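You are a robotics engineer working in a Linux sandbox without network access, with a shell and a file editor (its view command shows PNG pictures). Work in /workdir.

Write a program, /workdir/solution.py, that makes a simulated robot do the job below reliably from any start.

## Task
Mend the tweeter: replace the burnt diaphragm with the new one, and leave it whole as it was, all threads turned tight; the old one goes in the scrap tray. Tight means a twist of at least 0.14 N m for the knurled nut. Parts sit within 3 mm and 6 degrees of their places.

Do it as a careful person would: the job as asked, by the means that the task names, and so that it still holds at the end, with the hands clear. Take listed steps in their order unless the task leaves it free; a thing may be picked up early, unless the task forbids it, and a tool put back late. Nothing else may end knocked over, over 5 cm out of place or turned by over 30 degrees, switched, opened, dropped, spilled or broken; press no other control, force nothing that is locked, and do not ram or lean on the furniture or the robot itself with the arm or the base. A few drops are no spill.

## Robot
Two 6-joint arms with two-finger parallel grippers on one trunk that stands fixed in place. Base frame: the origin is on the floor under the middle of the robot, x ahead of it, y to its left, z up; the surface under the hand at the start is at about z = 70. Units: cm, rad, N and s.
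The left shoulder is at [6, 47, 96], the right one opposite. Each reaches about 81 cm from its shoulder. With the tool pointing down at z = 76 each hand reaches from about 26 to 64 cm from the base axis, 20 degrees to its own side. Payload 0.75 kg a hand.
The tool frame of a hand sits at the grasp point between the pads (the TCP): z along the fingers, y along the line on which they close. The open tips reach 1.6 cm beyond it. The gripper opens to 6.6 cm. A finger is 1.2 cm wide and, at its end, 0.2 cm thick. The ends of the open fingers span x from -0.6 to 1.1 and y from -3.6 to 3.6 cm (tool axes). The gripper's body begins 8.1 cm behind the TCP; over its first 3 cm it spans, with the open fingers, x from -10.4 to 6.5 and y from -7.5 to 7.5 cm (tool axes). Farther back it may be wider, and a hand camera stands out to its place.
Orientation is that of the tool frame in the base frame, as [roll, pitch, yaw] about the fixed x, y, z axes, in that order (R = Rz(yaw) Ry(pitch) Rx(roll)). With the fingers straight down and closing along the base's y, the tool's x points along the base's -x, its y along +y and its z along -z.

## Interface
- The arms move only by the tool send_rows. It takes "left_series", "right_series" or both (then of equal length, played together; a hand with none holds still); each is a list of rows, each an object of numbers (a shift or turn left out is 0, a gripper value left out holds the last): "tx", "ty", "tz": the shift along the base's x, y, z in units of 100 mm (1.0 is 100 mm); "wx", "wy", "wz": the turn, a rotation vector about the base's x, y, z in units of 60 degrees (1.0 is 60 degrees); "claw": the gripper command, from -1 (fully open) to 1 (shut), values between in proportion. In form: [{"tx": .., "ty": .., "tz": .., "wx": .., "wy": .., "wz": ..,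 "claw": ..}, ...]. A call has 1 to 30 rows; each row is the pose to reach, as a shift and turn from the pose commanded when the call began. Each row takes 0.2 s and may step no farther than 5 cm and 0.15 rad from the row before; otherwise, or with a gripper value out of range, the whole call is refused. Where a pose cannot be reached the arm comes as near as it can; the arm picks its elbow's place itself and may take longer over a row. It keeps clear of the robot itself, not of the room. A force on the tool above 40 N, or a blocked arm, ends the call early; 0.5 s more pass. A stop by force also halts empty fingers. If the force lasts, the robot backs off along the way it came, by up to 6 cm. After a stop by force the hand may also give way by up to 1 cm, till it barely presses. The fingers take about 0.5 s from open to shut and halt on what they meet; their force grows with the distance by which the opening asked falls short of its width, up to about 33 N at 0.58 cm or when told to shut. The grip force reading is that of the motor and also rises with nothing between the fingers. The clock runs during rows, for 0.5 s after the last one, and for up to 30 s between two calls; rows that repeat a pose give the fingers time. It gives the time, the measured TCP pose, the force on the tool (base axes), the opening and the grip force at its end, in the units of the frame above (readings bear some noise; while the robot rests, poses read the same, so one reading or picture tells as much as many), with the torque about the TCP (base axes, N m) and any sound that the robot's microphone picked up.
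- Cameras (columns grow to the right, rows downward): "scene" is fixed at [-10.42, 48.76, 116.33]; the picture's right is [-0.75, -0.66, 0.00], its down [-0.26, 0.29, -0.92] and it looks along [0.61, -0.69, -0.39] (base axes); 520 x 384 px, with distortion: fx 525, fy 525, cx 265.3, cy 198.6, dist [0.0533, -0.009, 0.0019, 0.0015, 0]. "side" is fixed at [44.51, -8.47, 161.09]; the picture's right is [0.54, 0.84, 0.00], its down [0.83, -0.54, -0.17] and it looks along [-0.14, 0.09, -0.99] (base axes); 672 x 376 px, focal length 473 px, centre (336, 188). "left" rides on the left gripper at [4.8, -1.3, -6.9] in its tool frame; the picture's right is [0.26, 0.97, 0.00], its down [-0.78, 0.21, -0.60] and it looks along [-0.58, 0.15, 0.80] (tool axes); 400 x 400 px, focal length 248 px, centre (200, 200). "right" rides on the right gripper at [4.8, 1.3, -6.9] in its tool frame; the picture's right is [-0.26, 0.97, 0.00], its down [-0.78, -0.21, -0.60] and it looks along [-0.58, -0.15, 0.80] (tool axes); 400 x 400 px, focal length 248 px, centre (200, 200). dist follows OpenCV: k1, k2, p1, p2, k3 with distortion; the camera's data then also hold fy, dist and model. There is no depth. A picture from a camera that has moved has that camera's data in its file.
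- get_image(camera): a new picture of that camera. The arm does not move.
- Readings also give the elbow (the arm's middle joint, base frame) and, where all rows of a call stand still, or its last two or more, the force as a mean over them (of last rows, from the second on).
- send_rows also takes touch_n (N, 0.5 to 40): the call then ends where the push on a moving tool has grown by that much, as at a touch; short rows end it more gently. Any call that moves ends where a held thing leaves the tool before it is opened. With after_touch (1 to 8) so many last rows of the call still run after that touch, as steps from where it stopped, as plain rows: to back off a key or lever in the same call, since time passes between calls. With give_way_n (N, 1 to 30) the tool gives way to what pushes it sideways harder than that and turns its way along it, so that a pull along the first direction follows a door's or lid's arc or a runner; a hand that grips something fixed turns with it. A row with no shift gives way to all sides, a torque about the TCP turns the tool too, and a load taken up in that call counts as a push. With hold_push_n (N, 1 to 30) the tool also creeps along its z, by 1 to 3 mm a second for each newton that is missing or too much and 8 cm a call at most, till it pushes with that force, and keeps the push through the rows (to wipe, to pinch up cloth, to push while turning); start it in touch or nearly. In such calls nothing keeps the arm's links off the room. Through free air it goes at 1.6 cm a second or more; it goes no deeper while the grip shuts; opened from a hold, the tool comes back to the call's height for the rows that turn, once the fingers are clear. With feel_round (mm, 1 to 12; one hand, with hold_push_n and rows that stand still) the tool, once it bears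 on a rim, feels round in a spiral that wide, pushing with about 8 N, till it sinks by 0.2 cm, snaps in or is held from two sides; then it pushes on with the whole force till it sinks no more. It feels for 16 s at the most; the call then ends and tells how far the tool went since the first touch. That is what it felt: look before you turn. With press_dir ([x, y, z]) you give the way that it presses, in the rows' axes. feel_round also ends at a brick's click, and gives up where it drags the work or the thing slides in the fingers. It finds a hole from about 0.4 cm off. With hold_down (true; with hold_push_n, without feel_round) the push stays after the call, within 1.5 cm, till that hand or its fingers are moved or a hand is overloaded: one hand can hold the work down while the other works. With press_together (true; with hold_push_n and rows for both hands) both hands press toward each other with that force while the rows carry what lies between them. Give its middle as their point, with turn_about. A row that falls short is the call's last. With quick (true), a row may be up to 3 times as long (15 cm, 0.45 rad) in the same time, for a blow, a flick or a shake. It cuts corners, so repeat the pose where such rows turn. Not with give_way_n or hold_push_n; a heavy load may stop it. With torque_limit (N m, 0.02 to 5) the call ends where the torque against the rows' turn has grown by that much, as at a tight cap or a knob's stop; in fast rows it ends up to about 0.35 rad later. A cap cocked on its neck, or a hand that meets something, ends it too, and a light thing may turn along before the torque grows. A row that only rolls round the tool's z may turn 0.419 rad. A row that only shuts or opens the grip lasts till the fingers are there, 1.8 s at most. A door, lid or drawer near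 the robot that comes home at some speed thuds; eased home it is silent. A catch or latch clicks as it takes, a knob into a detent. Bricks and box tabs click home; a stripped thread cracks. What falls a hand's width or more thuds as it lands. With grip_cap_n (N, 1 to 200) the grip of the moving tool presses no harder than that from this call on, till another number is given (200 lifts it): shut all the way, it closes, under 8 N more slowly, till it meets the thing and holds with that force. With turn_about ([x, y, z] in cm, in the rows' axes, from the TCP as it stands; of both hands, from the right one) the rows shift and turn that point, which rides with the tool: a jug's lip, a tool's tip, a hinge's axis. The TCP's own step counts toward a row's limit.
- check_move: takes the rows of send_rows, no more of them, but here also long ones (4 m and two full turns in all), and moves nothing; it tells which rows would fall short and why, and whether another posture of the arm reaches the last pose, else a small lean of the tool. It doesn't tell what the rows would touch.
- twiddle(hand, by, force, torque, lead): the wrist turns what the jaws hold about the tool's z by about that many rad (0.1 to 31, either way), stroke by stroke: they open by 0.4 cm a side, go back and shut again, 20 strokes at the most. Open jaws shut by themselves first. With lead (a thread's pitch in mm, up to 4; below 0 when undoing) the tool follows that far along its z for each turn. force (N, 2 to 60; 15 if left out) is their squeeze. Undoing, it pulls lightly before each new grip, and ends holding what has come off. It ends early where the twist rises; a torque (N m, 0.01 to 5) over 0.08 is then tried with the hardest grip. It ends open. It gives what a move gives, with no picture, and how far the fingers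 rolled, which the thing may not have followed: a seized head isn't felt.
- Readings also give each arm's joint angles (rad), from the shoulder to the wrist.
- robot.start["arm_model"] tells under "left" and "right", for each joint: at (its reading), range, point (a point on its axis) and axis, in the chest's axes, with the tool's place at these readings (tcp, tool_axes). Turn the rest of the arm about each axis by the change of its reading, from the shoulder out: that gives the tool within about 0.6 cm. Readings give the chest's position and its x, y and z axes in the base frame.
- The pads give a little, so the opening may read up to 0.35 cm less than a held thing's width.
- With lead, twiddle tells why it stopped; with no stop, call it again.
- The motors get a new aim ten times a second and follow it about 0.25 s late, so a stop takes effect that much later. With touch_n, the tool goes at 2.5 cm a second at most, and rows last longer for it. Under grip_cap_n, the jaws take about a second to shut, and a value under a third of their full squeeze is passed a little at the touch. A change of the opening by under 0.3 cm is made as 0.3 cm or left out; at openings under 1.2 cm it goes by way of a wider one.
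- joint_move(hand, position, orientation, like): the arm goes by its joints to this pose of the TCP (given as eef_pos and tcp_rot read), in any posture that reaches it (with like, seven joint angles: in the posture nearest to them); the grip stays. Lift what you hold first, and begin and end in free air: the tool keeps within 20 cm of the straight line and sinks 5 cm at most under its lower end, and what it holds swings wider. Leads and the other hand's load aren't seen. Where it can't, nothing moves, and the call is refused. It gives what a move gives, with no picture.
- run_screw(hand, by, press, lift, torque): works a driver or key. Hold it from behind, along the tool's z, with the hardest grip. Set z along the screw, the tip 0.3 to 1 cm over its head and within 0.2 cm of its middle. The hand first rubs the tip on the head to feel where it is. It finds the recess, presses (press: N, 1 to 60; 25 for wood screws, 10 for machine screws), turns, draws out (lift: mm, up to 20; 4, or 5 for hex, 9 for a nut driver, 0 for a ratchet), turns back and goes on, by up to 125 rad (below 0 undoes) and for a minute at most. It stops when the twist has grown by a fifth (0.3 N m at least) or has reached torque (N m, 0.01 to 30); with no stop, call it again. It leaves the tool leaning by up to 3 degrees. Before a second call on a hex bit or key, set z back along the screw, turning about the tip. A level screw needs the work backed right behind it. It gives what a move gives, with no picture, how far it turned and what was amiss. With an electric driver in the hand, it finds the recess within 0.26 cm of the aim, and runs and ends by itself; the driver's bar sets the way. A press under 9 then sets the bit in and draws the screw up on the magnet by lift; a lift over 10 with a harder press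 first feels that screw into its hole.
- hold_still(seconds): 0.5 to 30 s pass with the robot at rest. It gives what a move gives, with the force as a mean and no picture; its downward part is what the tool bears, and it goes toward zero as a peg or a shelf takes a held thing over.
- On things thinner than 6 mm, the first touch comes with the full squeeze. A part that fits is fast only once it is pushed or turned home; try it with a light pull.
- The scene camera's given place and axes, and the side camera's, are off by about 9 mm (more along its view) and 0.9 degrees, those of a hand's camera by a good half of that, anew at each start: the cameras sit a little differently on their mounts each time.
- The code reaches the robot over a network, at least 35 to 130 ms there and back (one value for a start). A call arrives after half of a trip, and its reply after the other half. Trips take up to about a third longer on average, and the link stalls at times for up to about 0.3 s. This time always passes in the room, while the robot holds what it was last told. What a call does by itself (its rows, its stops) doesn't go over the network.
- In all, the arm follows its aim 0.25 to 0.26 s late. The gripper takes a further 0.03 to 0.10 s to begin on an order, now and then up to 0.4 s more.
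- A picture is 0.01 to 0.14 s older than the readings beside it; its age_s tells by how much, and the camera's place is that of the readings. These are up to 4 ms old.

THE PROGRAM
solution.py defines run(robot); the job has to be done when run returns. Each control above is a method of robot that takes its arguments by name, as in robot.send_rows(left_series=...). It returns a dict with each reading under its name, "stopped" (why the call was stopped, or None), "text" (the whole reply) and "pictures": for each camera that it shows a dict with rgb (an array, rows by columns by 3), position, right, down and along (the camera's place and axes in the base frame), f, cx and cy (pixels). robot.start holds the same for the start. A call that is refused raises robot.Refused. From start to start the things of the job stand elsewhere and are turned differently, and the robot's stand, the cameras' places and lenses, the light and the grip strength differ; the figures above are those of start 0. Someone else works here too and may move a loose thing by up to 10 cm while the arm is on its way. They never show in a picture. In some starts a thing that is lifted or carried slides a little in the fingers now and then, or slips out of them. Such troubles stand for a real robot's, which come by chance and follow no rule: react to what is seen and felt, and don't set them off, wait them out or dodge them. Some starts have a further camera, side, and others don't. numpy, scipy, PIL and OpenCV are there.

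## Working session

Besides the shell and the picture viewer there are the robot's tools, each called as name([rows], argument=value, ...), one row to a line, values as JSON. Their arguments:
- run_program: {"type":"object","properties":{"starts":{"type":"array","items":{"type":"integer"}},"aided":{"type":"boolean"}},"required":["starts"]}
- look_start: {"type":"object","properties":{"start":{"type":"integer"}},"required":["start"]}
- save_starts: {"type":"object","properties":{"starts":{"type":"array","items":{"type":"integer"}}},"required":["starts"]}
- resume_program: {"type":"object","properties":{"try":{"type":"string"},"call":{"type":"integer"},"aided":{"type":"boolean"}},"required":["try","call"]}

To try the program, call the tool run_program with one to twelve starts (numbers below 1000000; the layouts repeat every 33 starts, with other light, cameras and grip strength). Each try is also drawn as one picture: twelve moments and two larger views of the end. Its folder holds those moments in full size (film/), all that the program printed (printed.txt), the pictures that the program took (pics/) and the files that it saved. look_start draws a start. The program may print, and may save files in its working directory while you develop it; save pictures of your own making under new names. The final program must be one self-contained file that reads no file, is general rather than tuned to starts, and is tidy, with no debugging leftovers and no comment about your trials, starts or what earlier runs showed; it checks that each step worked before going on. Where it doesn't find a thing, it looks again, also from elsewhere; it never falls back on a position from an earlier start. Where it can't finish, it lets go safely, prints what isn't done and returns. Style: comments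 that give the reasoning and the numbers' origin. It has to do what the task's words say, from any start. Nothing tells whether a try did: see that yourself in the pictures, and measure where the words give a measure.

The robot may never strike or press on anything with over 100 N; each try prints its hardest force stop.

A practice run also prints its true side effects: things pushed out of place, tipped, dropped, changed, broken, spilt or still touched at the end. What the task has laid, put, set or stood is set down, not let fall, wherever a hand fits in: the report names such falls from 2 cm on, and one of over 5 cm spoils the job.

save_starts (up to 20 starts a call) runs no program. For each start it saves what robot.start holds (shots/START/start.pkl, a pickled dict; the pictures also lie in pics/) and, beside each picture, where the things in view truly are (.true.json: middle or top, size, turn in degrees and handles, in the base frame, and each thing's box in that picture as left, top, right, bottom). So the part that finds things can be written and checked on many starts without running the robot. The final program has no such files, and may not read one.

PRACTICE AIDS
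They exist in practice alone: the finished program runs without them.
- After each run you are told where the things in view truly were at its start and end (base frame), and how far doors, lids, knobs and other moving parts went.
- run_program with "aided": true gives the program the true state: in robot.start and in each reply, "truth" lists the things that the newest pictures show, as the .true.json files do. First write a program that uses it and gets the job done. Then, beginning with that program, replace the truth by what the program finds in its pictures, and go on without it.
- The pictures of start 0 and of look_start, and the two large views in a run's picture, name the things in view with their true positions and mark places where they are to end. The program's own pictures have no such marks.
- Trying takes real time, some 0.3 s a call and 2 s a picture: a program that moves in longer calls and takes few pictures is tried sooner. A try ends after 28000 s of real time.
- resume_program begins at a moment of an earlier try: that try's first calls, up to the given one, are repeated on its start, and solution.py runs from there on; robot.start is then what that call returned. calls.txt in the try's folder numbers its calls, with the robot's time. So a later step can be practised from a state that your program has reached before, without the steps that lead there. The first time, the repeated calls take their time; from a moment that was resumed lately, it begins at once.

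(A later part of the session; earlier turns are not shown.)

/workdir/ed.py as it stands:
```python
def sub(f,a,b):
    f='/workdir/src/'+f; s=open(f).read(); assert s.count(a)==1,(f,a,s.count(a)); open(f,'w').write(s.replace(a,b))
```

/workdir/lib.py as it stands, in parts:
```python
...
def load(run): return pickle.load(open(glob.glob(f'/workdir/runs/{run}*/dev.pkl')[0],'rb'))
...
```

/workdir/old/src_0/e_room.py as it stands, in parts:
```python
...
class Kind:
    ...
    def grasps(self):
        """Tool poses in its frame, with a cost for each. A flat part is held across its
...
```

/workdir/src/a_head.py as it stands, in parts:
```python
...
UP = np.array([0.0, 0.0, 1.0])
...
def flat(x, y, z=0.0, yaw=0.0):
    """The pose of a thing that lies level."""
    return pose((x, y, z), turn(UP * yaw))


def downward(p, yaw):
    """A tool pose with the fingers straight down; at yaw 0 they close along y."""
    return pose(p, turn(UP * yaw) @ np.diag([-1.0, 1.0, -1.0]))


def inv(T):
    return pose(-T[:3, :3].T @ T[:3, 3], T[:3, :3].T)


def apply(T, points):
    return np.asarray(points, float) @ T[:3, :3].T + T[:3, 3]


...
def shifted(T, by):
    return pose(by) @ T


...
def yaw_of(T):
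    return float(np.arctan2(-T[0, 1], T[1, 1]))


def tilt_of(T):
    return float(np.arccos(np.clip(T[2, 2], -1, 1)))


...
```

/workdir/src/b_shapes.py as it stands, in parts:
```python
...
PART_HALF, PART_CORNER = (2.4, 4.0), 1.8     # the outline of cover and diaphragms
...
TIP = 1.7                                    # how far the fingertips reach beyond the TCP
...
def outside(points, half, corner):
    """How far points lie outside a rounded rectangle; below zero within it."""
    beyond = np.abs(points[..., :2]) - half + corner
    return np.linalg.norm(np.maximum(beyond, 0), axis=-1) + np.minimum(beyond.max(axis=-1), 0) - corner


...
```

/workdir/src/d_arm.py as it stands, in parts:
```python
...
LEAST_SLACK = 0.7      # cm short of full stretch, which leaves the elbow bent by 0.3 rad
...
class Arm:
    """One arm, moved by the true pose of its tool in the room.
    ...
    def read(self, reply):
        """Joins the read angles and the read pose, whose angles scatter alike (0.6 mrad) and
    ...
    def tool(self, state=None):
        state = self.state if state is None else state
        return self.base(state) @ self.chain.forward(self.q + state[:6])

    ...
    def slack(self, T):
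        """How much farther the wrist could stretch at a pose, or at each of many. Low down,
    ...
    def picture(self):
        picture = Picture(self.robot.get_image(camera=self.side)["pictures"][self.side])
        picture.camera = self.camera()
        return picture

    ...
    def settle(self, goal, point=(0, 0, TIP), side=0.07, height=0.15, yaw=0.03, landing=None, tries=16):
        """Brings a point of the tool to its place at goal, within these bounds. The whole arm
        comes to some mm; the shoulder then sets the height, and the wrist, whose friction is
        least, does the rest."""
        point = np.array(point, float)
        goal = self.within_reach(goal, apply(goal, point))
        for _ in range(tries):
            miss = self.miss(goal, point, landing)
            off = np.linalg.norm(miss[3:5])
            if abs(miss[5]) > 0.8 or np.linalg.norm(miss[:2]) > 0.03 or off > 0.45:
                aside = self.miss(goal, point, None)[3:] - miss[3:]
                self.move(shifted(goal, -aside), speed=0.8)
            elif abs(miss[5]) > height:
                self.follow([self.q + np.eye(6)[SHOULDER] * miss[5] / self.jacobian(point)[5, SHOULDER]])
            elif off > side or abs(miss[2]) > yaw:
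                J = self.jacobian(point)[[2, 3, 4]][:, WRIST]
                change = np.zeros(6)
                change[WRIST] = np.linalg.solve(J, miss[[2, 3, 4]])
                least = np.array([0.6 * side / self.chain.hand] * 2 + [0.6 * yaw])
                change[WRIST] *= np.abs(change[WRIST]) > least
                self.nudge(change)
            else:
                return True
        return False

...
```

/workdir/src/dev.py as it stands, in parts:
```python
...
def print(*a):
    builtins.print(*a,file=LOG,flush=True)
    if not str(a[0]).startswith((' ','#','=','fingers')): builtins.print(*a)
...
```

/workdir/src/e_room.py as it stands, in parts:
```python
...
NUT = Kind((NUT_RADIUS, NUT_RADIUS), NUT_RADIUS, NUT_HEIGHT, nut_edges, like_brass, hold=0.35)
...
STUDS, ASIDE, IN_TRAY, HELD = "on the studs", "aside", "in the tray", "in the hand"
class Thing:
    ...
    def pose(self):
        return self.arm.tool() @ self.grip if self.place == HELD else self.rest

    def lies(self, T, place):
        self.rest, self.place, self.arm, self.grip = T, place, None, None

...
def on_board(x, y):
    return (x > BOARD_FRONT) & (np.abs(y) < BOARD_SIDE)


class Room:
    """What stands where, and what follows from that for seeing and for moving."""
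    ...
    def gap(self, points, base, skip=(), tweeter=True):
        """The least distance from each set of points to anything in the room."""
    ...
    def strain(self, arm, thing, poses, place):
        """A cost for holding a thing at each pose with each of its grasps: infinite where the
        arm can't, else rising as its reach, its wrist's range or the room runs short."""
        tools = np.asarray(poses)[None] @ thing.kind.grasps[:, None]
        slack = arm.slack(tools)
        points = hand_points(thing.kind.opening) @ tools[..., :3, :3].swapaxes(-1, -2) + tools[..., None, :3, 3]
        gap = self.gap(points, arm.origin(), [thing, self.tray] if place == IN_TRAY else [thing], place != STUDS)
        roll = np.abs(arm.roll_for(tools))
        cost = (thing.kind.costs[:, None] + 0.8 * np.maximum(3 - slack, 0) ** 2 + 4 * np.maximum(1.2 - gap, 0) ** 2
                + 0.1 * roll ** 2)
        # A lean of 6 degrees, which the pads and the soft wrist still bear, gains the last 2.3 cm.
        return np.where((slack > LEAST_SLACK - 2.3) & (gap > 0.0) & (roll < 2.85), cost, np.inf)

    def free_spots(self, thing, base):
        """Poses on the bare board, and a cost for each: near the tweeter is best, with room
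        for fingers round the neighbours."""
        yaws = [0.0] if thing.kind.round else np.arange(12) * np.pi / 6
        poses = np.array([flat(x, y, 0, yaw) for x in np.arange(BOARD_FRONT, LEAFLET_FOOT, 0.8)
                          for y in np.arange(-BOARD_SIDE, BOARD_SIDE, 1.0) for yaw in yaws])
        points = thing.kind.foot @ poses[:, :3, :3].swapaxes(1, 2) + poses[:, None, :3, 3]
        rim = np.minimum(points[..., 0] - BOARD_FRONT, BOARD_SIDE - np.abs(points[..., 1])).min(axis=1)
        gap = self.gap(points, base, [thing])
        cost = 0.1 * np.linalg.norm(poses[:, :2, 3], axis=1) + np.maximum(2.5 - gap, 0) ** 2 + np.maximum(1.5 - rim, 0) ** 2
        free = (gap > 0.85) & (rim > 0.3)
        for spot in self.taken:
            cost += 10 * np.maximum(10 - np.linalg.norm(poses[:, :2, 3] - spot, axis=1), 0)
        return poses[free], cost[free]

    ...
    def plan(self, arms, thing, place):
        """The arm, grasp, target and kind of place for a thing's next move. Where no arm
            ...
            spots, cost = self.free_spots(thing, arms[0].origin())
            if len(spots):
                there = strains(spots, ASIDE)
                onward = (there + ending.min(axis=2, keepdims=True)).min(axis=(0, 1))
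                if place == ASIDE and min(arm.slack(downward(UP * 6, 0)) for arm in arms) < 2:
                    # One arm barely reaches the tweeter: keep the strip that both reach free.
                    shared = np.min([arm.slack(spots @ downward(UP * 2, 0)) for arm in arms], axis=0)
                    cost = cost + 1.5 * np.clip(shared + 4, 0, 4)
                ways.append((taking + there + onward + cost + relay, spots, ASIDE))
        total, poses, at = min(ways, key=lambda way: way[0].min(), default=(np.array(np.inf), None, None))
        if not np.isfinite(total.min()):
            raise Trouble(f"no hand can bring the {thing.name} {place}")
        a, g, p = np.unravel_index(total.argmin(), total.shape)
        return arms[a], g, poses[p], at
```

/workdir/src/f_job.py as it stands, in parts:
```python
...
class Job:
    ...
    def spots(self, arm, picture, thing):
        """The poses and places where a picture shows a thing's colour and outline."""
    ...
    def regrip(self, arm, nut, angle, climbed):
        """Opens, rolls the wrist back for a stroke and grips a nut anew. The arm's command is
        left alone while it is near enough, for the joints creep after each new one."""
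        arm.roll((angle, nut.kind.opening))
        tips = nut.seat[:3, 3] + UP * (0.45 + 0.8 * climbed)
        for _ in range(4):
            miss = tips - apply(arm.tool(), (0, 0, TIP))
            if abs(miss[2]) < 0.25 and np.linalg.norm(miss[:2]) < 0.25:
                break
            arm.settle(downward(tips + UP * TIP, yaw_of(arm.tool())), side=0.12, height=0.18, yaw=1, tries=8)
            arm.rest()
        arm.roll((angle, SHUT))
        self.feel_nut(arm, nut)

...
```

```bash
cd /workdir
grep -h TWIST runs/023_start{8,31,12,19}/log.txt | cut -c1-200; grep -B12 "TWIST.*0\.13$" runs/023_start8/log.txt | cut -c1-200
```

```text
 TWIST right nut right 0.26/-42 0.28/-47 0.31/-50 -> 0.28
 TWIST left nut left 0.21/-97 0.23/-100 0.31/-103 0.30/-105 -> 0.28
 TWIST right nut right 0.22/-51 0.27/-51 0.35/-51 -> 0.28
 TWIST left nut left 0.22/-105 0.16/-106 -> 0.13
 TWIST left nut left 0.18/-106 0.29/-106 0.28/-106 0.26/-107 0.17/-107 0.26/-107 0.37/-108 0.35/-109 -> 0.32
 TWIST right nut right 0.21/126 0.14/126 0.24/126 0.32/124 0.42/123 -> 0.33
 TWIST left nut left 0.17/-61 0.07/-63 0.09/-64 0.19/-65 0.21/-66 0.21/-69 0.22/-70 0.22/-70 0.18/-70 -> 0.22
 TWIST left nut left 0.22/-70 0.26/-72 0.37/-73 -> 0.29
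 TWIST right nut right 0.23/123 0.23/123 0.20/122 0.30/122 0.34/122 0.29/122 -> 0.31
 TWIST left nut left 0.26/-74 0.35/-74 0.27/-74 -> 0.29
 TWIST right nut right 0.16/-71 0.15/-72 0.18/-73 0.19/-75 0.23/-78 0.21/-79 0.19/-81 0.15/-82 0.22/-83 0.23/-85 0.24/-88 0.19/-91 0.21/-94 0.23/-97 -> 0.23
 TWIST right nut right 0.19/-99 0.26/-100 0.15/-100 0.11/-100 0.20/-100 0.24/-102 0.23/-103 0.25/-104 -> 0.24
 TWIST left nut left 0.07/-35 0.09/-39 0.10/-42 0.11/-45 0.11/-49 0.20/-52 0.23/-54 0.22/-57 0.30/-59 0.35/-61 -> 0.29
 TWIST right nut right 0.26/-104 0.25/-104 0.21/-104 0.25/-104 0.34/-104 0.37/-104 -> 0.32
 TWIST left nut left 0.20/-61 0.17/-62 0.20/-62 0.29/-62 0.30/-63 0.24/-63 0.13/-64 0.22/-64 0.29/-65 0.30/-65 0.22/-66 0.20/-66 0.14/-66 0.19/-66 -> 0.28
 TWIST right nut right 0.14/-32 0.16/-36 0.15/-38 0.19/-38 0.23/-39 0.30/-42 0.29/-45 0.31/-47 -> 0.30
 TWIST left nut left 0.13/-52 0.25/-55 0.26/-58 0.30/-61 0.33/-64 -> 0.30
 TWIST right nut right 0.24/-47 0.31/-47 0.37/-49 -> 0.31
 TWIST left nut left 0.29/-64 0.22/-64 0.18/-64 0.25/-64 0.34/-65 0.31/-65 -> 0.30
   #527 t=770.0 pic 81 r magnet 1.00/61 innov mm [ 0.3 -0.4 -0. ] deg [-0.   0.   0.1]
   #527 t=770.0 pic 81 right nut (on the studs) 0.87/52 [ 0.06 -2.93  5.53] y-0.0 t0.3 d[-0.01 -0.01  0.02]  true [ 0.05 -3.    5.6 ] y-51 t0
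 #527 t=770.0 PLAN left nut on the studs: left grasp yaw -60 lean 0 -> [0.   3.   5.63] y-0.0 t0.0 on the studs
   #529 t=774.2 reset moved [ 0.07 -0.42 -0.04] tool [-14.3   31.79  25.74] w3.33 g0.0 F[-4.0, 3.9, -1.8] M[0.18, 0.13, -0.02] lag[  1  -2 -12   2  -7   1]
   #531 t=777.5 pic 82 l magnet 1.00/59 innov mm [ 0.1 -0.1 -0.2] deg [-0.   0.   0.1]
   #533 t=779.8 settle True calls 2 miss mm [ 0.4 -0.5  2.3] deg [ 0.2 -0.9 -0.2]
   #538 t=785.1 settle True calls 4 miss mm [-0.6  0.1  0.4] deg [0.5 0.4 0.1]
   #539 t=785.1 pic 83 l magnet 1.00/51 innov mm [-0.1 -0.2  0.2] deg [-0.  -0.   0.1]
   #540 t=786.2 roll 0.195 tool [0.1  2.98 7.57] w3.33 g0.0 F[4.6, -5.3, -4.0] M[-0.09, 0.01, -0.04] lag[  0 -48 -10  -3  -1   0] nut [0.05 3.   5.6 ] y-105 t0
   #541 t=787.2 roll 0.195 tool [0.05 2.98 7.61] w2.08 g33.4 F[10.5, -13.2, 0.2] M[0.14, 0.3, -0.01] lag[ -1 -39 -25  -3   9   0] nut [0.05 3.   5.6 ] y-105 t0
   #542 t=788.2 roll 0.257 tool [0.03 2.97 7.67] w2.08 g32.9 F[-6.1, 7.2, -2.4] M[-0.19, -0.12, 0.21] lag[ -1 -42 -18  -4   3 -18] nut [0.05 3.   5.6 ] y-105 t0
   #543 t=789.2 roll 0.341 tool [0.   2.76 7.98] w2.08 g33.3 F[-3.0, 1.6, -5.8] M[-0.07, 0.05, 0.16] lag[ -3 -43  -5  -4  -5 -14] nut [0.05 2.9  5.9 ] y-106 t3
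 TWIST left nut left 0.22/-105 0.16/-106 -> 0.13
```

```bash
cd /workdir && python3 - <<'E'
from ed import sub
sub('f_job.py','''        tips = nut.seat[:3, 3] + UP * (0.45 + 0.8 * climbed)
        for _ in range(4):
            miss = tips - apply(arm.tool(), (0, 0, TIP))
            if abs(miss[2]) < 0.25 and np.linalg.norm(miss[:2]) < 0.25:
                break
            arm.settle(downward(tips + UP * TIP, yaw_of(arm.tool())), side=0.12, height=0.18, yaw=1, tries=8)
''','''        tips = nut.seat[:3, 3] + UP * (0.5 + 0.8 * climbed)
        for _ in range(4):
            miss = tips - apply(arm.tool(), (0, 0, TIP))
            if abs(miss[2]) < 0.33 and np.linalg.norm(miss[:2]) < 0.25:
                break
            arm.settle(downward(tips + UP * TIP, yaw_of(arm.tool())), side=0.14, height=0.22, yaw=1, tries=8)
''')
sub('d_arm.py','np.linalg.norm(miss[:2]) > 0.03 or off > 0.45','np.linalg.norm(miss[:2]) > 0.025 or off > 0.45')
sub('e_room.py','''        # A lean of 6 degrees, which the pads and the soft wrist still bear, gains the last 2.3 cm.
        return np.where((slack > LEAST_SLACK - 2.3) & (gap > 0.0) & (roll < 2.85), cost, np.inf)
''','''        # A lean of 6 degrees, which the pads and the soft wrist still bear, gains the last 2.3 cm.
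        reserve = np.min([slack - LEAST_SLACK + 2.3, gap, 5 * (2.85 - roll)], axis=0)
        # What was just possible before the grip has to stay so after the next picture.
        return np.where(reserve > (-0.25 if thing.place == HELD else 0), cost, np.inf)
''')
sub('e_room.py','''        free = (gap > 0.85) & (rim > 0.3)
''','''        # A flat part may stand out over the board's rim by a fifth of its width.
        free = (gap > 0.85) & (rim > (0.3 if thing.kind.round else -1.0))
''')
sub('e_room.py','''                ways.append((taking + there''','''                if thing.kind is NUT and self.cover.place == STUDS and place == ASIDE:
                    # The cover needs most room, so it has the first choice.
                    kept = inv(self.plan(arms, self.cover, ASIDE)[2])
                    cost = cost + 3 * np.maximum(3.5 - outside(apply(kept, spots[:, :3, 3]), PART_HALF, PART_CORNER), 0) ** 2
                ways.append((taking + there''')
E
cat > plantest.py <<'E'
import pickle,json,glob,sys,time,numpy as np
from multiprocessing import Pool
for f in ('a_head','b_shapes','c_vision','d_arm','e_room'): exec(open(f'src/{f}.py').read())
np.set_printoptions(precision=1,suppress=True,linewidth=200)
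class R: pass
def one(a):
    s,seed=a; rng=np.random.default_rng(seed*100+s)
    r=R(); r.start=pickle.load(open(f'shots/{s}/start.pkl','rb')); T={}
    for f in glob.glob(f'shots/{s}/pics/*.true.json'): T.update({t['name']:t for t in json.load(open(f))['things']})
    c=np.array(T['driver magnet']['centre']);c[2]=71.2
    arms=[Arm(r,'right'),Arm(r,'left')]
    for a in arms: a.state[6:9]=-c+(seed>0)*rng.normal(0,.4,3)
    room=Room()
    for th,n in ((room.tray,'scrap tray'),(room.new,'new diaphragm')):
        th.rest=flat(*(np.array(T[n]['centre'])-c)[:2],0,np.radians(T[n]['yaw']+90))
    t0=time.time(); out=[]
    seq=[(n,ASIDE) for n in room.nuts]+[(room.cover,ASIDE),(room.burnt,IN_TRAY),(room.new,STUDS),(room.cover,STUDS)]+[(n,STUDS) for n in room.nuts]
    when=rng.integers(3,8) if seed>1 else -1
    try:
      for i,(th,pl) in enumerate(seq):
        if i==when:
            mv=room.tray if i==3 else th
            for _ in range(200):
                d=rng.uniform(3,10); an=rng.uniform(0,6.28); P=shifted(mv.pose,(d*np.cos(an),d*np.sin(an),0))
                pts=apply(P,mv.kind.foot)
                if room.gap(pts,np.array([-99,0,0]),[mv])>0.5 and on_board(pts[:,0],pts[:,1]).all(): mv.rest=P; out.append(f'MOVED({P[0,3]:.0f},{P[1,3]:.0f})'); break
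        for k in range(4):
            arm,g,tg,at=room.plan(arms,th,pl); g=th.kind.grasps[g]
            sl=min(arm.slack(th.pose@g),arm.slack(tg@g)); lean=np.degrees(np.pi-tilt_of(g))
            out.append(f"{th.name[:3]}:{arm.side[0]}"+(f"({tg[0,3]:.0f},{tg[1,3]:.0f},{np.degrees(yaw_of(tg)):.0f})" if at==ASIDE else '')+f"s{sl:.1f}"+(f"L{lean:.0f}" if lean>1 else ''))
            th.lies(tg,at)
            if at==pl: break
        else: out.append('TROUBLE loop')
    except Trouble as e: out.append('TROUBLE '+str(e))
    return f"{s} {seed} {c[:2]} {' '.join(out)} {time.time()-t0:.0f}s"
if __name__=='__main__':
    seeds=list(map(int,sys.argv[1:]))
    with Pool() as p:
        for l in p.imap(one,[(s,k) for k in seeds for s in range(33)]): print(l,flush=True)
E
nproc; OMP_NUM_THREADS=1 timeout 550 python3 plantest.py 0
```

```text
2
0 0 [43.5 -2. ] rig:r(3,-8,-0)s4.0 lef:l(-8,12,-0)s0.9 cov:r(-8,-10,150)s1.8 bur:ls1.3L9 new:rs1.7 cov:rs1.8 rig:rs4.0 lef:ls0.9 7s
1 0 [43.5 -2. ] rig:r(-3,-18,-0)s4.0 lef:l(-8,12,-0)s0.9 cov:r(2,-12,180)s1.8 bur:ls1.2L9 new:rs1.7 cov:rs1.8 rig:rs4.0 lef:ls0.9 6s
2 0 [43.5  8. ] rig:l(-8,14,-0)s4.0 lef:l(-9,20,-0)s8.3 cov:l(-9,6,-0)s5.9 bur:ls5.7 new:r(-8,-10,-0)s5.1 new:ls2.6 cov:ls5.9 rig:ls4.0 lef:ls8.3 8s
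3 0 [43.5  8. ] rig:l(-8,14,-0)s4.0 lef:l(-9,20,-0)s8.3 cov:l(-9,6,-0)s5.9 bur:ls5.7 new:r(-8,-10,180)s2.1 new:ls2.7 cov:ls5.9 rig:ls4.0 lef:ls8.3 9s
4 0 [38.5 -2. ] rig:r(0,-10,-0)s7.2 lef:l(-8,14,-0)s4.0 cov:r(-7,-12,-30)s4.4 bur:ls1.5 new:rs4.3 cov:rs4.4 rig:rs7.2 lef:ls4.0 7s
5 0 [38.5 -2. ] rig:r(1,-10,-0)s7.2 lef:l(-8,14,-0)s4.0 cov:r(-6,-12,-30)s4.4 bur:ls1.5 new:rs4.3 cov:rs4.4 rig:rs7.2 lef:ls4.0 6s
6 0 [38.5  8. ] rig:l(-8,14,-0)s7.2 lef:l(-8,20,-0)s11.8 cov:l(-9,6,-0)s9.2 bur:ls9.0 new:r(-8,-10,180)s6.0 new:ls3.7 cov:ls9.2 rig:ls7.2 lef:ls11.8 9s
7 0 [33.5 -2. ] rig:r(4,-14,-0)s10.1 lef:r(4,-18,-0)s5.0 cov:r(-4,-18,-90)s7.2 bur:ls3.6 new:rs7.0 cov:rs7.2 rig:rs10.1 lef:rs5.0 7s
8 0 [43.5 -2. ] rig:r(-0,-10,-0)s4.0 lef:l(-8,12,-0)s1.0 cov:r(-8,-10,150)s1.8 bur:ls1.3L9 new:rs1.7 cov:rs1.8 rig:rs4.0 lef:ls1.0 6s
9 0 [43.5 -2. ] rig:r(-0,-10,-0)s4.0 lef:l(-8,12,-0)s1.0 cov:r(-9,-8,180)s1.9 bur:ls1.3L9 new:rs1.7 cov:rs1.9 rig:rs4.0 lef:ls1.0 5s
10 0 [33.5 -2. ] rig:r(4,-16,-0)s10.1 lef:r(2,-20,-0)s5.0 cov:r(-5,-18,-90)s7.2 bur:ls3.6 new:rs7.0 cov:rs7.2 rig:rs10.1 lef:rs5.0 5s
11 0 [38.5  3. ] rig:r(-8,-16,-0)s3.1 lef:l(1,20,-0)s8.0 cov:r(-1,-12,90)s2.2L5 bur:ls5.1 new:rs2.1L5 cov:rs2.2L5 rig:rs3.1 lef:ls8.0 8s
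12 0 [43.5 -2. ] rig:r(-10,-8,-0)s4.0 lef:l(-8,12,-0)s0.9 cov:r(-8,-16,180)s1.9 bur:ls1.3L9 new:rs1.7 cov:rs1.9 rig:rs4.0 lef:ls0.9 8s
13 0 [38.5 -2. ] rig:r(-9,-10,-0)s7.2 lef:l(-8,14,-0)s4.0 cov:r(-2,-12,-60)s4.4 bur:ls1.5 new:rs4.3 cov:rs4.4 rig:rs7.2 lef:ls4.0 5s
14 0 [43.5 -2. ] rig:r(2,-10,-0)s4.0 lef:l(-8,12,-0)s0.9 cov:r(-6,-12,120)s1.8 bur:ls1.2L9 new:rs2.6L5 cov:rs1.8 rig:rs4.0 lef:ls0.9 6s
15 0 [38.5  3. ] rig:r(3,-10,-0)s3.1 lef:l(-8,18,-0)s8.0 cov:l(-10,10,-0)s5.3 bur:ls5.1 new:rs2.1L5 cov:ls5.3 rig:rs3.1 lef:ls8.0 6s
16 0 [38.5 -2. ] rig:r(-0,-10,-0)s7.2 lef:l(-8,14,-0)s4.0 cov:r(-8,-10,-30)s4.4 bur:ls1.5 new:rs4.3 cov:rs4.4 rig:rs7.2 lef:ls4.0 6s
17 0 [33.5 -2. ] rig:r(-5,-8,-0)s10.1 lef:r(-6,-20,-0)s4.9 cov:r(4,-10,-0)s7.1 bur:ls3.6 new:rs7.0 cov:rs7.1 rig:rs10.1 lef:rs4.9 6s
18 0 [38.5  3. ] rig:r(3,-10,-0)s3.1 lef:l(-8,18,-0)s8.0 cov:l(-10,10,-0)s5.3 bur:ls5.1 new:rs2.1L5 cov:ls5.3 rig:rs3.1 lef:ls8.0 7s
19 0 [43.5  3. ] rig:r(-0,-10,-0)s0.2 lef:l(-8,16,-0)s4.7 cov:l(-10,8,-0)s2.1 bur:ls2.5 new:r(-10,-4,-0)s5.1 new:ls2.5 cov:ls2.1 rig:rs0.2 lef:ls4.7 7s
20 0 [43.5 -2. ] rig:r(4,-8,-0)s4.0 lef:l(-8,12,-0)s1.0 cov:r(-9,-8,180)s1.8 bur:ls1.3L9 new:rs1.7 cov:rs1.8 rig:rs4.0 lef:ls1.0 7s
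21 0 [38.5 -2. ] rig:r(0,-10,-0)s7.2 lef:l(-10,20,-0)s4.0 cov:r(-7,-12,-30)s4.4 bur:ls1.5 new:rs4.3 cov:rs4.4 rig:rs7.2 lef:ls4.0 7s
22 0 [33.5  3. ] rig:r(4,-10,-0)s5.8 lef:l(-6,8,-0)s10.9 cov:r(-4,-10,-90)s2.9 bur:ls7.8 new:rs2.7 cov:rs2.9 rig:rs5.8 lef:ls10.9 8s
23 0 [43.5  8. ] rig:l(-8,14,-0)s4.0 lef:l(-9,20,-0)s8.3 cov:l(-9,6,-0)s5.9 bur:ls5.7 new:r(-8,-10,180)s3.4 new:ls2.7 cov:ls5.9 rig:ls4.0 lef:ls8.3 10s
24 0 [38.5 -2. ] rig:r(3,-10,-0)s7.2 lef:l(-8,14,-0)s4.0 cov:r(-5,-12,-60)s4.4 bur:ls1.5 new:rs4.3 cov:rs4.4 rig:rs7.2 lef:ls4.0 8s
25 0 [43.5 -2. ] rig:r(-0,-18,-0)s4.0 lef:l(-8,12,-0)s1.0 cov:r(3,-12,180)s1.8 bur:ls1.3L9 new:rs1.7 cov:rs1.8 rig:rs4.0 lef:ls1.0 7s
26 0 [33.5 -2. ] rig:r(1,-10,-0)s10.1 lef:r(-5,-20,-0)s5.0 cov:r(-7,-10,-90)s7.2 bur:ls3.6 new:rs7.0 cov:rs7.2 rig:rs10.1 lef:rs5.0 6s
27 0 [43.5 -2. ] rig:r(-9,-16,-0)s3.9 lef:l(-8,12,-0)s1.0 cov:r(-9,-8,180)s1.8 bur:ls1.3L9 new:rs1.7 cov:rs1.8 rig:rs3.9 lef:ls1.0 7s
28 0 [43.5  3. ] rig:r(-0,-16,-0)s0.2 lef:l(-8,16,-0)s4.7 cov:l(-10,8,-0)s2.2 bur:ls2.0 new:r(-10,-4,180)s5.1 new:ls2.0 cov:ls2.2 rig:rs0.2 lef:ls4.7 9s
29 0 [43.5 -2. ] rig:r(-8,-18,-0)s4.0 lef:l(-8,12,-0)s0.9 cov:r(-8,-10,180)s1.9 bur:ls1.2L9 new:rs1.7 cov:rs1.9 rig:rs4.0 lef:ls0.9 10s
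30 0 [43.5  3. ] rig:r(-0,-10,-0)s0.2 lef:l(-8,16,-0)s4.7 cov:l(-10,8,-0)s2.2 bur:ls2.5 new:r(-10,-4,-0)s5.1 new:ls2.5 cov:ls2.2 rig:rs0.2 lef:ls4.7 11s
31 0 [43.5 -2. ] rig:r(-7,-8,-0)s4.0 lef:l(-8,12,-0)s0.9 cov:r(0,-10,90)s1.8 bur:ls1.3L9 new:rs1.7 cov:rs1.8 rig:rs4.0 lef:ls0.9 15s
32 0 [33.5  3. ] rig:r(-5,-8,-0)s5.8 lef:l(-6,8,-0)s10.9 cov:r(-6,-18,-90)s2.9 bur:ls7.8 new:rs2.7 cov:rs2.9 rig:rs5.8 lef:ls10.9 6s
```

```bash
cd /workdir && ls && wc -l src/*.py && cat build.sh && cat src/a_head.py src/b_shapes.py
```

```text
an1.py
an2.py
an3.py
an4.py
an5.py
ba.py
batch.py
build.sh
col.py
ed.py
findtest.py
kin.py
lg.sh
lib.py
old
pics
plantest.py
runs
sheet.py
shots
show.py
solution.py
src
start0
stats.py
t1.py
t2.py
tight.py
v
x1.py
x2.py
x3.py
x4.py
x5.py
x6.py
x7.py
x8.py
x9.py
  153 src/a_head.py
  174 src/b_shapes.py
  201 src/c_vision.py
  371 src/d_arm.py
  119 src/dev.py
  204 src/e_room.py
  619 src/f_job.py
 1841 total
#!/bin/sh
# ./build.sh final | ./build.sh harness.py [LAST [RUN CHECKPOINT]]
cd /workdir
cat src/[a-g]_*.py > solution.py
if [ "$1" != final ]; then
cat src/dev.py $1 >> solution.py
python3 - "$@" <<'P'
import sys,glob,pickle,base64
a=sys.argv[1:]; r=''
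if len(a)>2:
    c=pickle.load(open(glob.glob(f'runs/{a[2]}*/dev.pkl')[0],'rb'))['checkpoints'][int(a[3])]; r=base64.b64encode(pickle.dumps(c)).decode(); print('resume at call',c['n'])
open('solution.py','a').write(f'LAST={a[1] if len(a)>1 else 8}\nRESUME={r!r}\n')
P
fi
python3 -c "exec(open('solution.py').read())"
import cv2
import numpy as np
from scipy.spatial.transform import Rotation

UP = np.array([0.0, 0.0, 1.0])


class Trouble(Exception):
    """A step that could not be done."""


class Lost(Exception):
    """A thing is not where it was thought to be, in the hand or on the board."""

    def __init__(self, thing, how):
        super().__init__(f"the {thing.name} {how}")
        self.thing = thing


# ---------------------------------------------------------------- poses (4 x 4, cm)

def turn(vector):
    return Rotation.from_rotvec(vector).as_matrix()


def turn_vector(R):
    return Rotation.from_matrix(R).as_rotvec()


def pose(p=(0, 0, 0), R=None):
    T = np.eye(4)
    T[:3, 3] = p
    if R is not None:
        T[:3, :3] = R
    return T


def flat(x, y, z=0.0, yaw=0.0):
    """The pose of a thing that lies level."""
    return pose((x, y, z), turn(UP * yaw))


def downward(p, yaw):
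    """A tool pose with the fingers straight down; at yaw 0 they close along y."""
    return pose(p, turn(UP * yaw) @ np.diag([-1.0, 1.0, -1.0]))


def inv(T):
    return pose(-T[:3, :3].T @ T[:3, 3], T[:3, :3].T)


def apply(T, points):
    return np.asarray(points, float) @ T[:3, :3].T + T[:3, 3]


def twist(six):
    """A small pose change from its rotation vector and shift."""
    return pose(six[3:], turn(six[:3]))


def untwist(T):
    return np.r_[turn_vector(T[:3, :3]), T[:3, 3]]


def shifted(T, by):
    return pose(by) @ T


def raised(T, by):
    return shifted(T, UP * by)


def turned(T, vector, about):
    return pose(about) @ pose(R=turn(vector)) @ pose(-np.asarray(about, float)) @ T


def between(A, B, share):
    w = turn_vector(B[:3, :3] @ A[:3, :3].T)
    return pose(A[:3, 3] + share * (B[:3, 3] - A[:3, 3]), turn(share * w) @ A[:3, :3])


def yaw_of(T):
    return float(np.arctan2(-T[0, 1], T[1, 1]))


def tilt_of(T):
    return float(np.arccos(np.clip(T[2, 2], -1, 1)))


def wrap(angle, period=2 * np.pi):
    return (angle + period / 2) % period - period / 2


def spread(turns, shifts):
    """A covariance for a pose from its standard deviations (rad, cm)."""
    return np.diag(np.r_[np.broadcast_to(turns, 3), np.broadcast_to(shifts, 3)] ** 2)


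class Chain:
    """One arm's kinematics, from the model that the robot gives at the start."""

    def __init__(self, start, side):
        model = start["arm_model"][side]
        chest = pose(start["chest position"], np.array(start["chest axes"], float).T)
        # One of the seven listed joints is a dummy without an axis.
        self.used = [i for i, a in enumerate(model["axis"]) if np.linalg.norm(a) > 0.5]
        self.zero = np.array(model["at"])[self.used]
        self.limits = np.array(model["range"])[self.used]
        self.points = apply(chest, np.array(model["point"])[self.used])
        axes = np.array(model["axis"])[self.used] @ chest[:3, :3].T
        self.axes = axes / np.linalg.norm(axes, axis=1)[:, None]
        self.crosses = np.array([np.cross(np.eye(3), a) for a in self.axes])
        tool_axes = chest[:3, :3] @ np.array(model["tool_axes"]).T
        self.tool = pose(apply(chest, model["tcp"]), Rotation.from_matrix(tool_axes).as_matrix())
        self.shoulder = self.points[1]
        self.clockwise = float(np.sign(self.axes[-1] @ self.tool[:3, 2]))   # the arms are mirrored
        self.hand = float(np.linalg.norm(self.tool[:3, 3] - self.points[4]))
        self.upper = float(np.linalg.norm(self.points[2] - self.points[1]))
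        self.fore = float(np.linalg.norm(self.points[4] - self.points[2]))
        # How far the upper arm still points up when the shoulder is at its stop.
        self.least_rise = float(np.arcsin((self.points[2, 2] - self.shoulder[2]) / self.upper)
                                + self.zero[1] - self.limits[1, 1])

    def forward(self, q, jacobian=False):
        T, axes, points = np.eye(4), [], []
        for axis, point, K, angle in zip(self.axes, self.points, self.crosses, q - self.zero):
            axes.append(T[:3, :3] @ axis)
            points.append(apply(T, point))
            R = np.eye(3) + np.sin(angle) * K + (1 - np.cos(angle)) * K @ K
            T = T @ pose(point - R @ point, R)
        T = T @ self.tool
        if not jacobian:
            return T
        axes = np.array(axes)
        return T, np.vstack([axes.T, np.cross(axes, T[:3, 3] - np.array(points)).T])

    def inverse(self, goal, q, errors=0.0):
        """The joint readings nearest to q that give this pose, or come as near as can be."""
        q = np.array(q, float)
        weight = np.r_[[self.hand] * 3, 1, 1, 1]
        for _ in range(60):
            T, J = self.forward(q + errors, True)
            error = weight * np.r_[turn_vector(goal[:3, :3] @ T[:3, :3].T), goal[:3, 3] - T[:3, 3]]
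            if np.abs(error).max() < 1e-3:
                break
            J = J * weight[:, None]
            step = np.linalg.solve(J.T @ J + 0.05 * np.eye(6), J.T @ error)
            q += step * min(1.0, 0.3 / max(np.abs(step).max(), 1e-9))
            # The last joint turns all but full circle; its callers choose the way round.
            q[:-1] = np.clip(q[:-1], self.limits[:-1, 0], self.limits[:-1, 1])
        return q


# ---------------------------------------------------------------- the shapes of things
# Sizes are in cm and were measured by fitting these outlines to close pictures from many
# sides. The room's frame here is the tweeter's: the origin lies on the board under the
# magnet's axis, x points away from the robot, and the studs stand on the y axis.

PLATE_HALF, PLATE_FOOT, PLATE_TOP = 4.5, 0.2, 0.59
MAGNET_RADIUS, STEEL_RADIUS, STEEL_TOP = 4.1, 3.95, 3.2
STUD_Y, STUD_TOP, STUD_RADIUS = 3.0, 6.9, 0.2
PART_HALF, PART_CORNER = (2.4, 4.0), 1.8     # the outline of cover and diaphragms
FLANGE, COVER_HEIGHT = 0.9, 1.53
LABEL_HALF = (0.8, 1.5)
HOLE_RADIUS = 0.3
NUT_RADIUS, NUT_FACE, NUT_HEIGHT, NUT_COLLAR = 1.1, 1.08, 1.4, 0.45
TRAY_HALF, TRAY_CORNER, TRAY_HEIGHT, TRAY_FLOOR = (5.25, 6.25), 1.0, 2.8, 0.4
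CLEAT_HALF, CLEAT_TOP = 5.55, 0.9
BOARD_FRONT, BOARD_SIDE, BOARD_HEIGHT = -12.5, 22.5, 1.2
LEAFLET_FOOT, LEAFLET_LEAN = 7.85, 0.53      # it stands behind the tweeter and leans back
TIP = 1.7                                    # how far the fingertips reach beyond the TCP

# Which way the colour changes from inside an edge to outside it, as weights of R, G, B.
BRIGHTER, DARKER, ANY = (1, 1, 1), (-1, -1, -1), (0, 0, 0)
LESS_YELLOW, LESS_BLUE = (-1, -1, 1), (0, 0, -1)


def circle(radius, count, centre=(0, 0)):
    """Points on a circle and their outward normals."""
    angles = np.arange(count) * 2 * np.pi / count
    normals = np.c_[np.cos(angles), np.sin(angles)]
    return normals * radius + centre, normals


def rounded(half, corner, step):
    """Points on a rounded rectangle and their outward normals."""
    inner = np.array(half) - corner
    points, normals = [], []
    for axis in (0, 1):
        count = max(1, round(2 * inner[1 - axis] / step))
        for along in ((np.arange(count) + 0.5) / count * 2 - 1) * inner[1 - axis]:
            for sign in (1, -1):
                normal = np.eye(2)[axis] * sign
                points.append(normal * half[axis] + np.eye(2)[1 - axis] * along)
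                normals.append(normal)
    count = 4 * round(corner * np.pi / 2 / step)
    for angle in (np.arange(count) + 0.5) * 2 * np.pi / max(count, 1):
        normal = np.array([np.cos(angle), np.sin(angle)])
        points.append(np.sign(normal) * inner + corner * normal)
        normals.append(normal)
    return np.array(points), np.array(normals)


def outside(points, half, corner):
    """How far points lie outside a rounded rectangle; below zero within it."""
    beyond = np.abs(points[..., :2]) - half + corner
    return np.linalg.norm(np.maximum(beyond, 0), axis=-1) + np.minimum(beyond.max(axis=-1), 0) - corner


def lifted(points, z):
    return np.c_[points, np.broadcast_to(z, len(points))]


def prism(points, bottom, top):
    return np.r_[lifted(points, bottom), lifted(points, top)]


def edges(outline, z, change, keep=slice(None)):
    """A table of edge points: place, tangent, outward direction and colour change."""
    points, normals = outline
    normals = lifted(normals, 0.0)
    table = np.c_[lifted(points, z), np.cross(UP, normals), normals,
                  np.broadcast_to(change, (len(points), 3))]
    return table[keep]


def facing(outline, eye):
    """Where an upright wall shows its face to the eye, so that its foot is the outline."""
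    points, normals = outline
    return ((eye[:2] - points) * normals).sum(axis=1) > 0


def clear_of(table, eye, radius, top):
    """The edge points that an upright cylinder round the origin doesn't hide."""
    points = table[:, :3]
    rise = np.clip((top - points[:, 2]) / (eye[2] - points[:, 2]), 0, 1)
    ray = (eye - points)[:, :2]
    share = np.clip(-(points[:, :2] * ray).sum(axis=1) / (ray * ray).sum(axis=1), 0, rise)
    return table[np.linalg.norm(points[:, :2] + share[:, None] * ray, axis=1) > radius]


PLATE_OUTLINE = rounded((PLATE_HALF, PLATE_HALF), 0.25, 0.25)
# Cleats, 5 cm long, hide the middle of each side.
PLATE_CORNERS = tuple(part[np.abs(PLATE_OUTLINE[0]).min(axis=1) > 2.8] for part in PLATE_OUTLINE)
STEEL_OUTLINE = circle(STEEL_RADIUS, 72)
PART_OUTLINE = rounded(PART_HALF, PART_CORNER, 0.35)
LABEL_OUTLINE = rounded(LABEL_HALF, 0.1, 0.25)
NUT_OUTLINE = circle(NUT_FACE, 36)
TRAY_OUTLINE = rounded(TRAY_HALF, TRAY_CORNER, 0.5)


def magnet_edges(eye):
    """The corners of the black plate against the wood, and the rim of the steel top."""
    return np.r_[clear_of(edges(PLATE_CORNERS, np.where(facing(PLATE_CORNERS, eye), PLATE_FOOT, PLATE_TOP), BRIGHTER),
                          eye, MAGNET_RADIUS + 0.15, STEEL_TOP),
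                 edges(STEEL_OUTLINE, STEEL_TOP, LESS_BLUE)]


def cover_edges(eye):
    foot = facing(PART_OUTLINE, eye)
    return np.r_[edges(PART_OUTLINE, COVER_HEIGHT, ANY, ~foot),
                 edges(LABEL_OUTLINE, COVER_HEIGHT, DARKER)]


def diaphragm_edges(eye):
    holes = [edges(circle(HOLE_RADIUS, 10, (0, y)), FLANGE, ANY) for y in (-STUD_Y, STUD_Y)]
    return np.vstack([edges(PART_OUTLINE, FLANGE, ANY)] + holes)


def nut_edges(eye):
    wall = circle(NUT_RADIUS, 36)
    return np.r_[edges(NUT_OUTLINE, NUT_HEIGHT, ANY), edges(wall, NUT_COLLAR, ANY, facing(wall, eye))]


def tray_edges(eye):
    return edges(TRAY_OUTLINE, TRAY_HEIGHT, LESS_YELLOW)


def finger_corners(width, sign):
    """In the tool's frame: the tip's outer front, inner front and inner back corners, then a
    point up the outer front edge and one up the inner back edge."""
    corners = np.array([[0.835, 0.225, 1.718], [0.835, -0.006, 1.718], [-0.137, -0.006, 1.718],
                        [1.603, 1.791, -2.0], [-1.824, 0.459, -3.0]])
    corners[:, 1] = sign * (corners[:, 1] + width / 2)
    return corners


def finger_edges(width):
    """The three straight edges that outline each finger near its tip."""
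    rows = []
    for sign in (1, -1):
        corners = finger_corners(width, sign)
        middle = corners[[0, 2, 3, 4]].mean(axis=0)
        for a, b, count, first, last in ((0, 3, 14, 0.06, 0.9), (1, 2, 6, 0.15, 0.85),
                                         (2, 4, 16, 0.05, 0.95)):
            along = corners[b] - corners[a]
            for share in np.linspace(first, last, count):
                point = corners[a] + share * along
                rows.append(np.r_[point, along, point - middle, BRIGHTER])
    return np.array(rows)


def finger_solids(width):
    """Convex pieces that hold the fingers as far up as a hand's camera sees them."""
    solids = []
    for sign in (1, -1):
        corners = finger_corners(width, sign)
        upper = np.array([[1.7, 0.4, -2.0], [2.0, 0.6, -4.0], [2.0, 2.7, -4.0],
                          [-2.4, 0.6, -4.6], [-2.4, 2.9, -4.6]])
        shoulder = np.array([[x, y, z] for x, z in ((2.0, -3.0), (3.0, -4.2), (2.8, -6.0), (0.0, -6.0))
                             for y in (0.5, 3.2)])
        for extra in (upper, shoulder):
            extra[:, 1] = sign * (extra[:, 1] + width / 2)
        solids += [np.r_[corners, upper], shoulder]
    return solids



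def hand_points(width):
    """Points on the outside of the fingers, the camera and the body, in the tool's frame."""
    fingers = [(x, side * (width / 2 + 0.3 + 0.45 * up), TIP - up)
               for up in (0, 0.8, 1.6, 3.0, 4.7) for side in (1, -1)
               for x in (-0.6 - 0.3 * up, 0.25, 1.1 + 0.2 * up)]
    camera = [(7.5, y, -5.5) for y in (-3.5, 3.5)]
    body = [(x, y, -8.1) for x in (-10.4, 6.5) for y in (-7.5, 7.5)]
    return np.array(fingers + camera + body)
```

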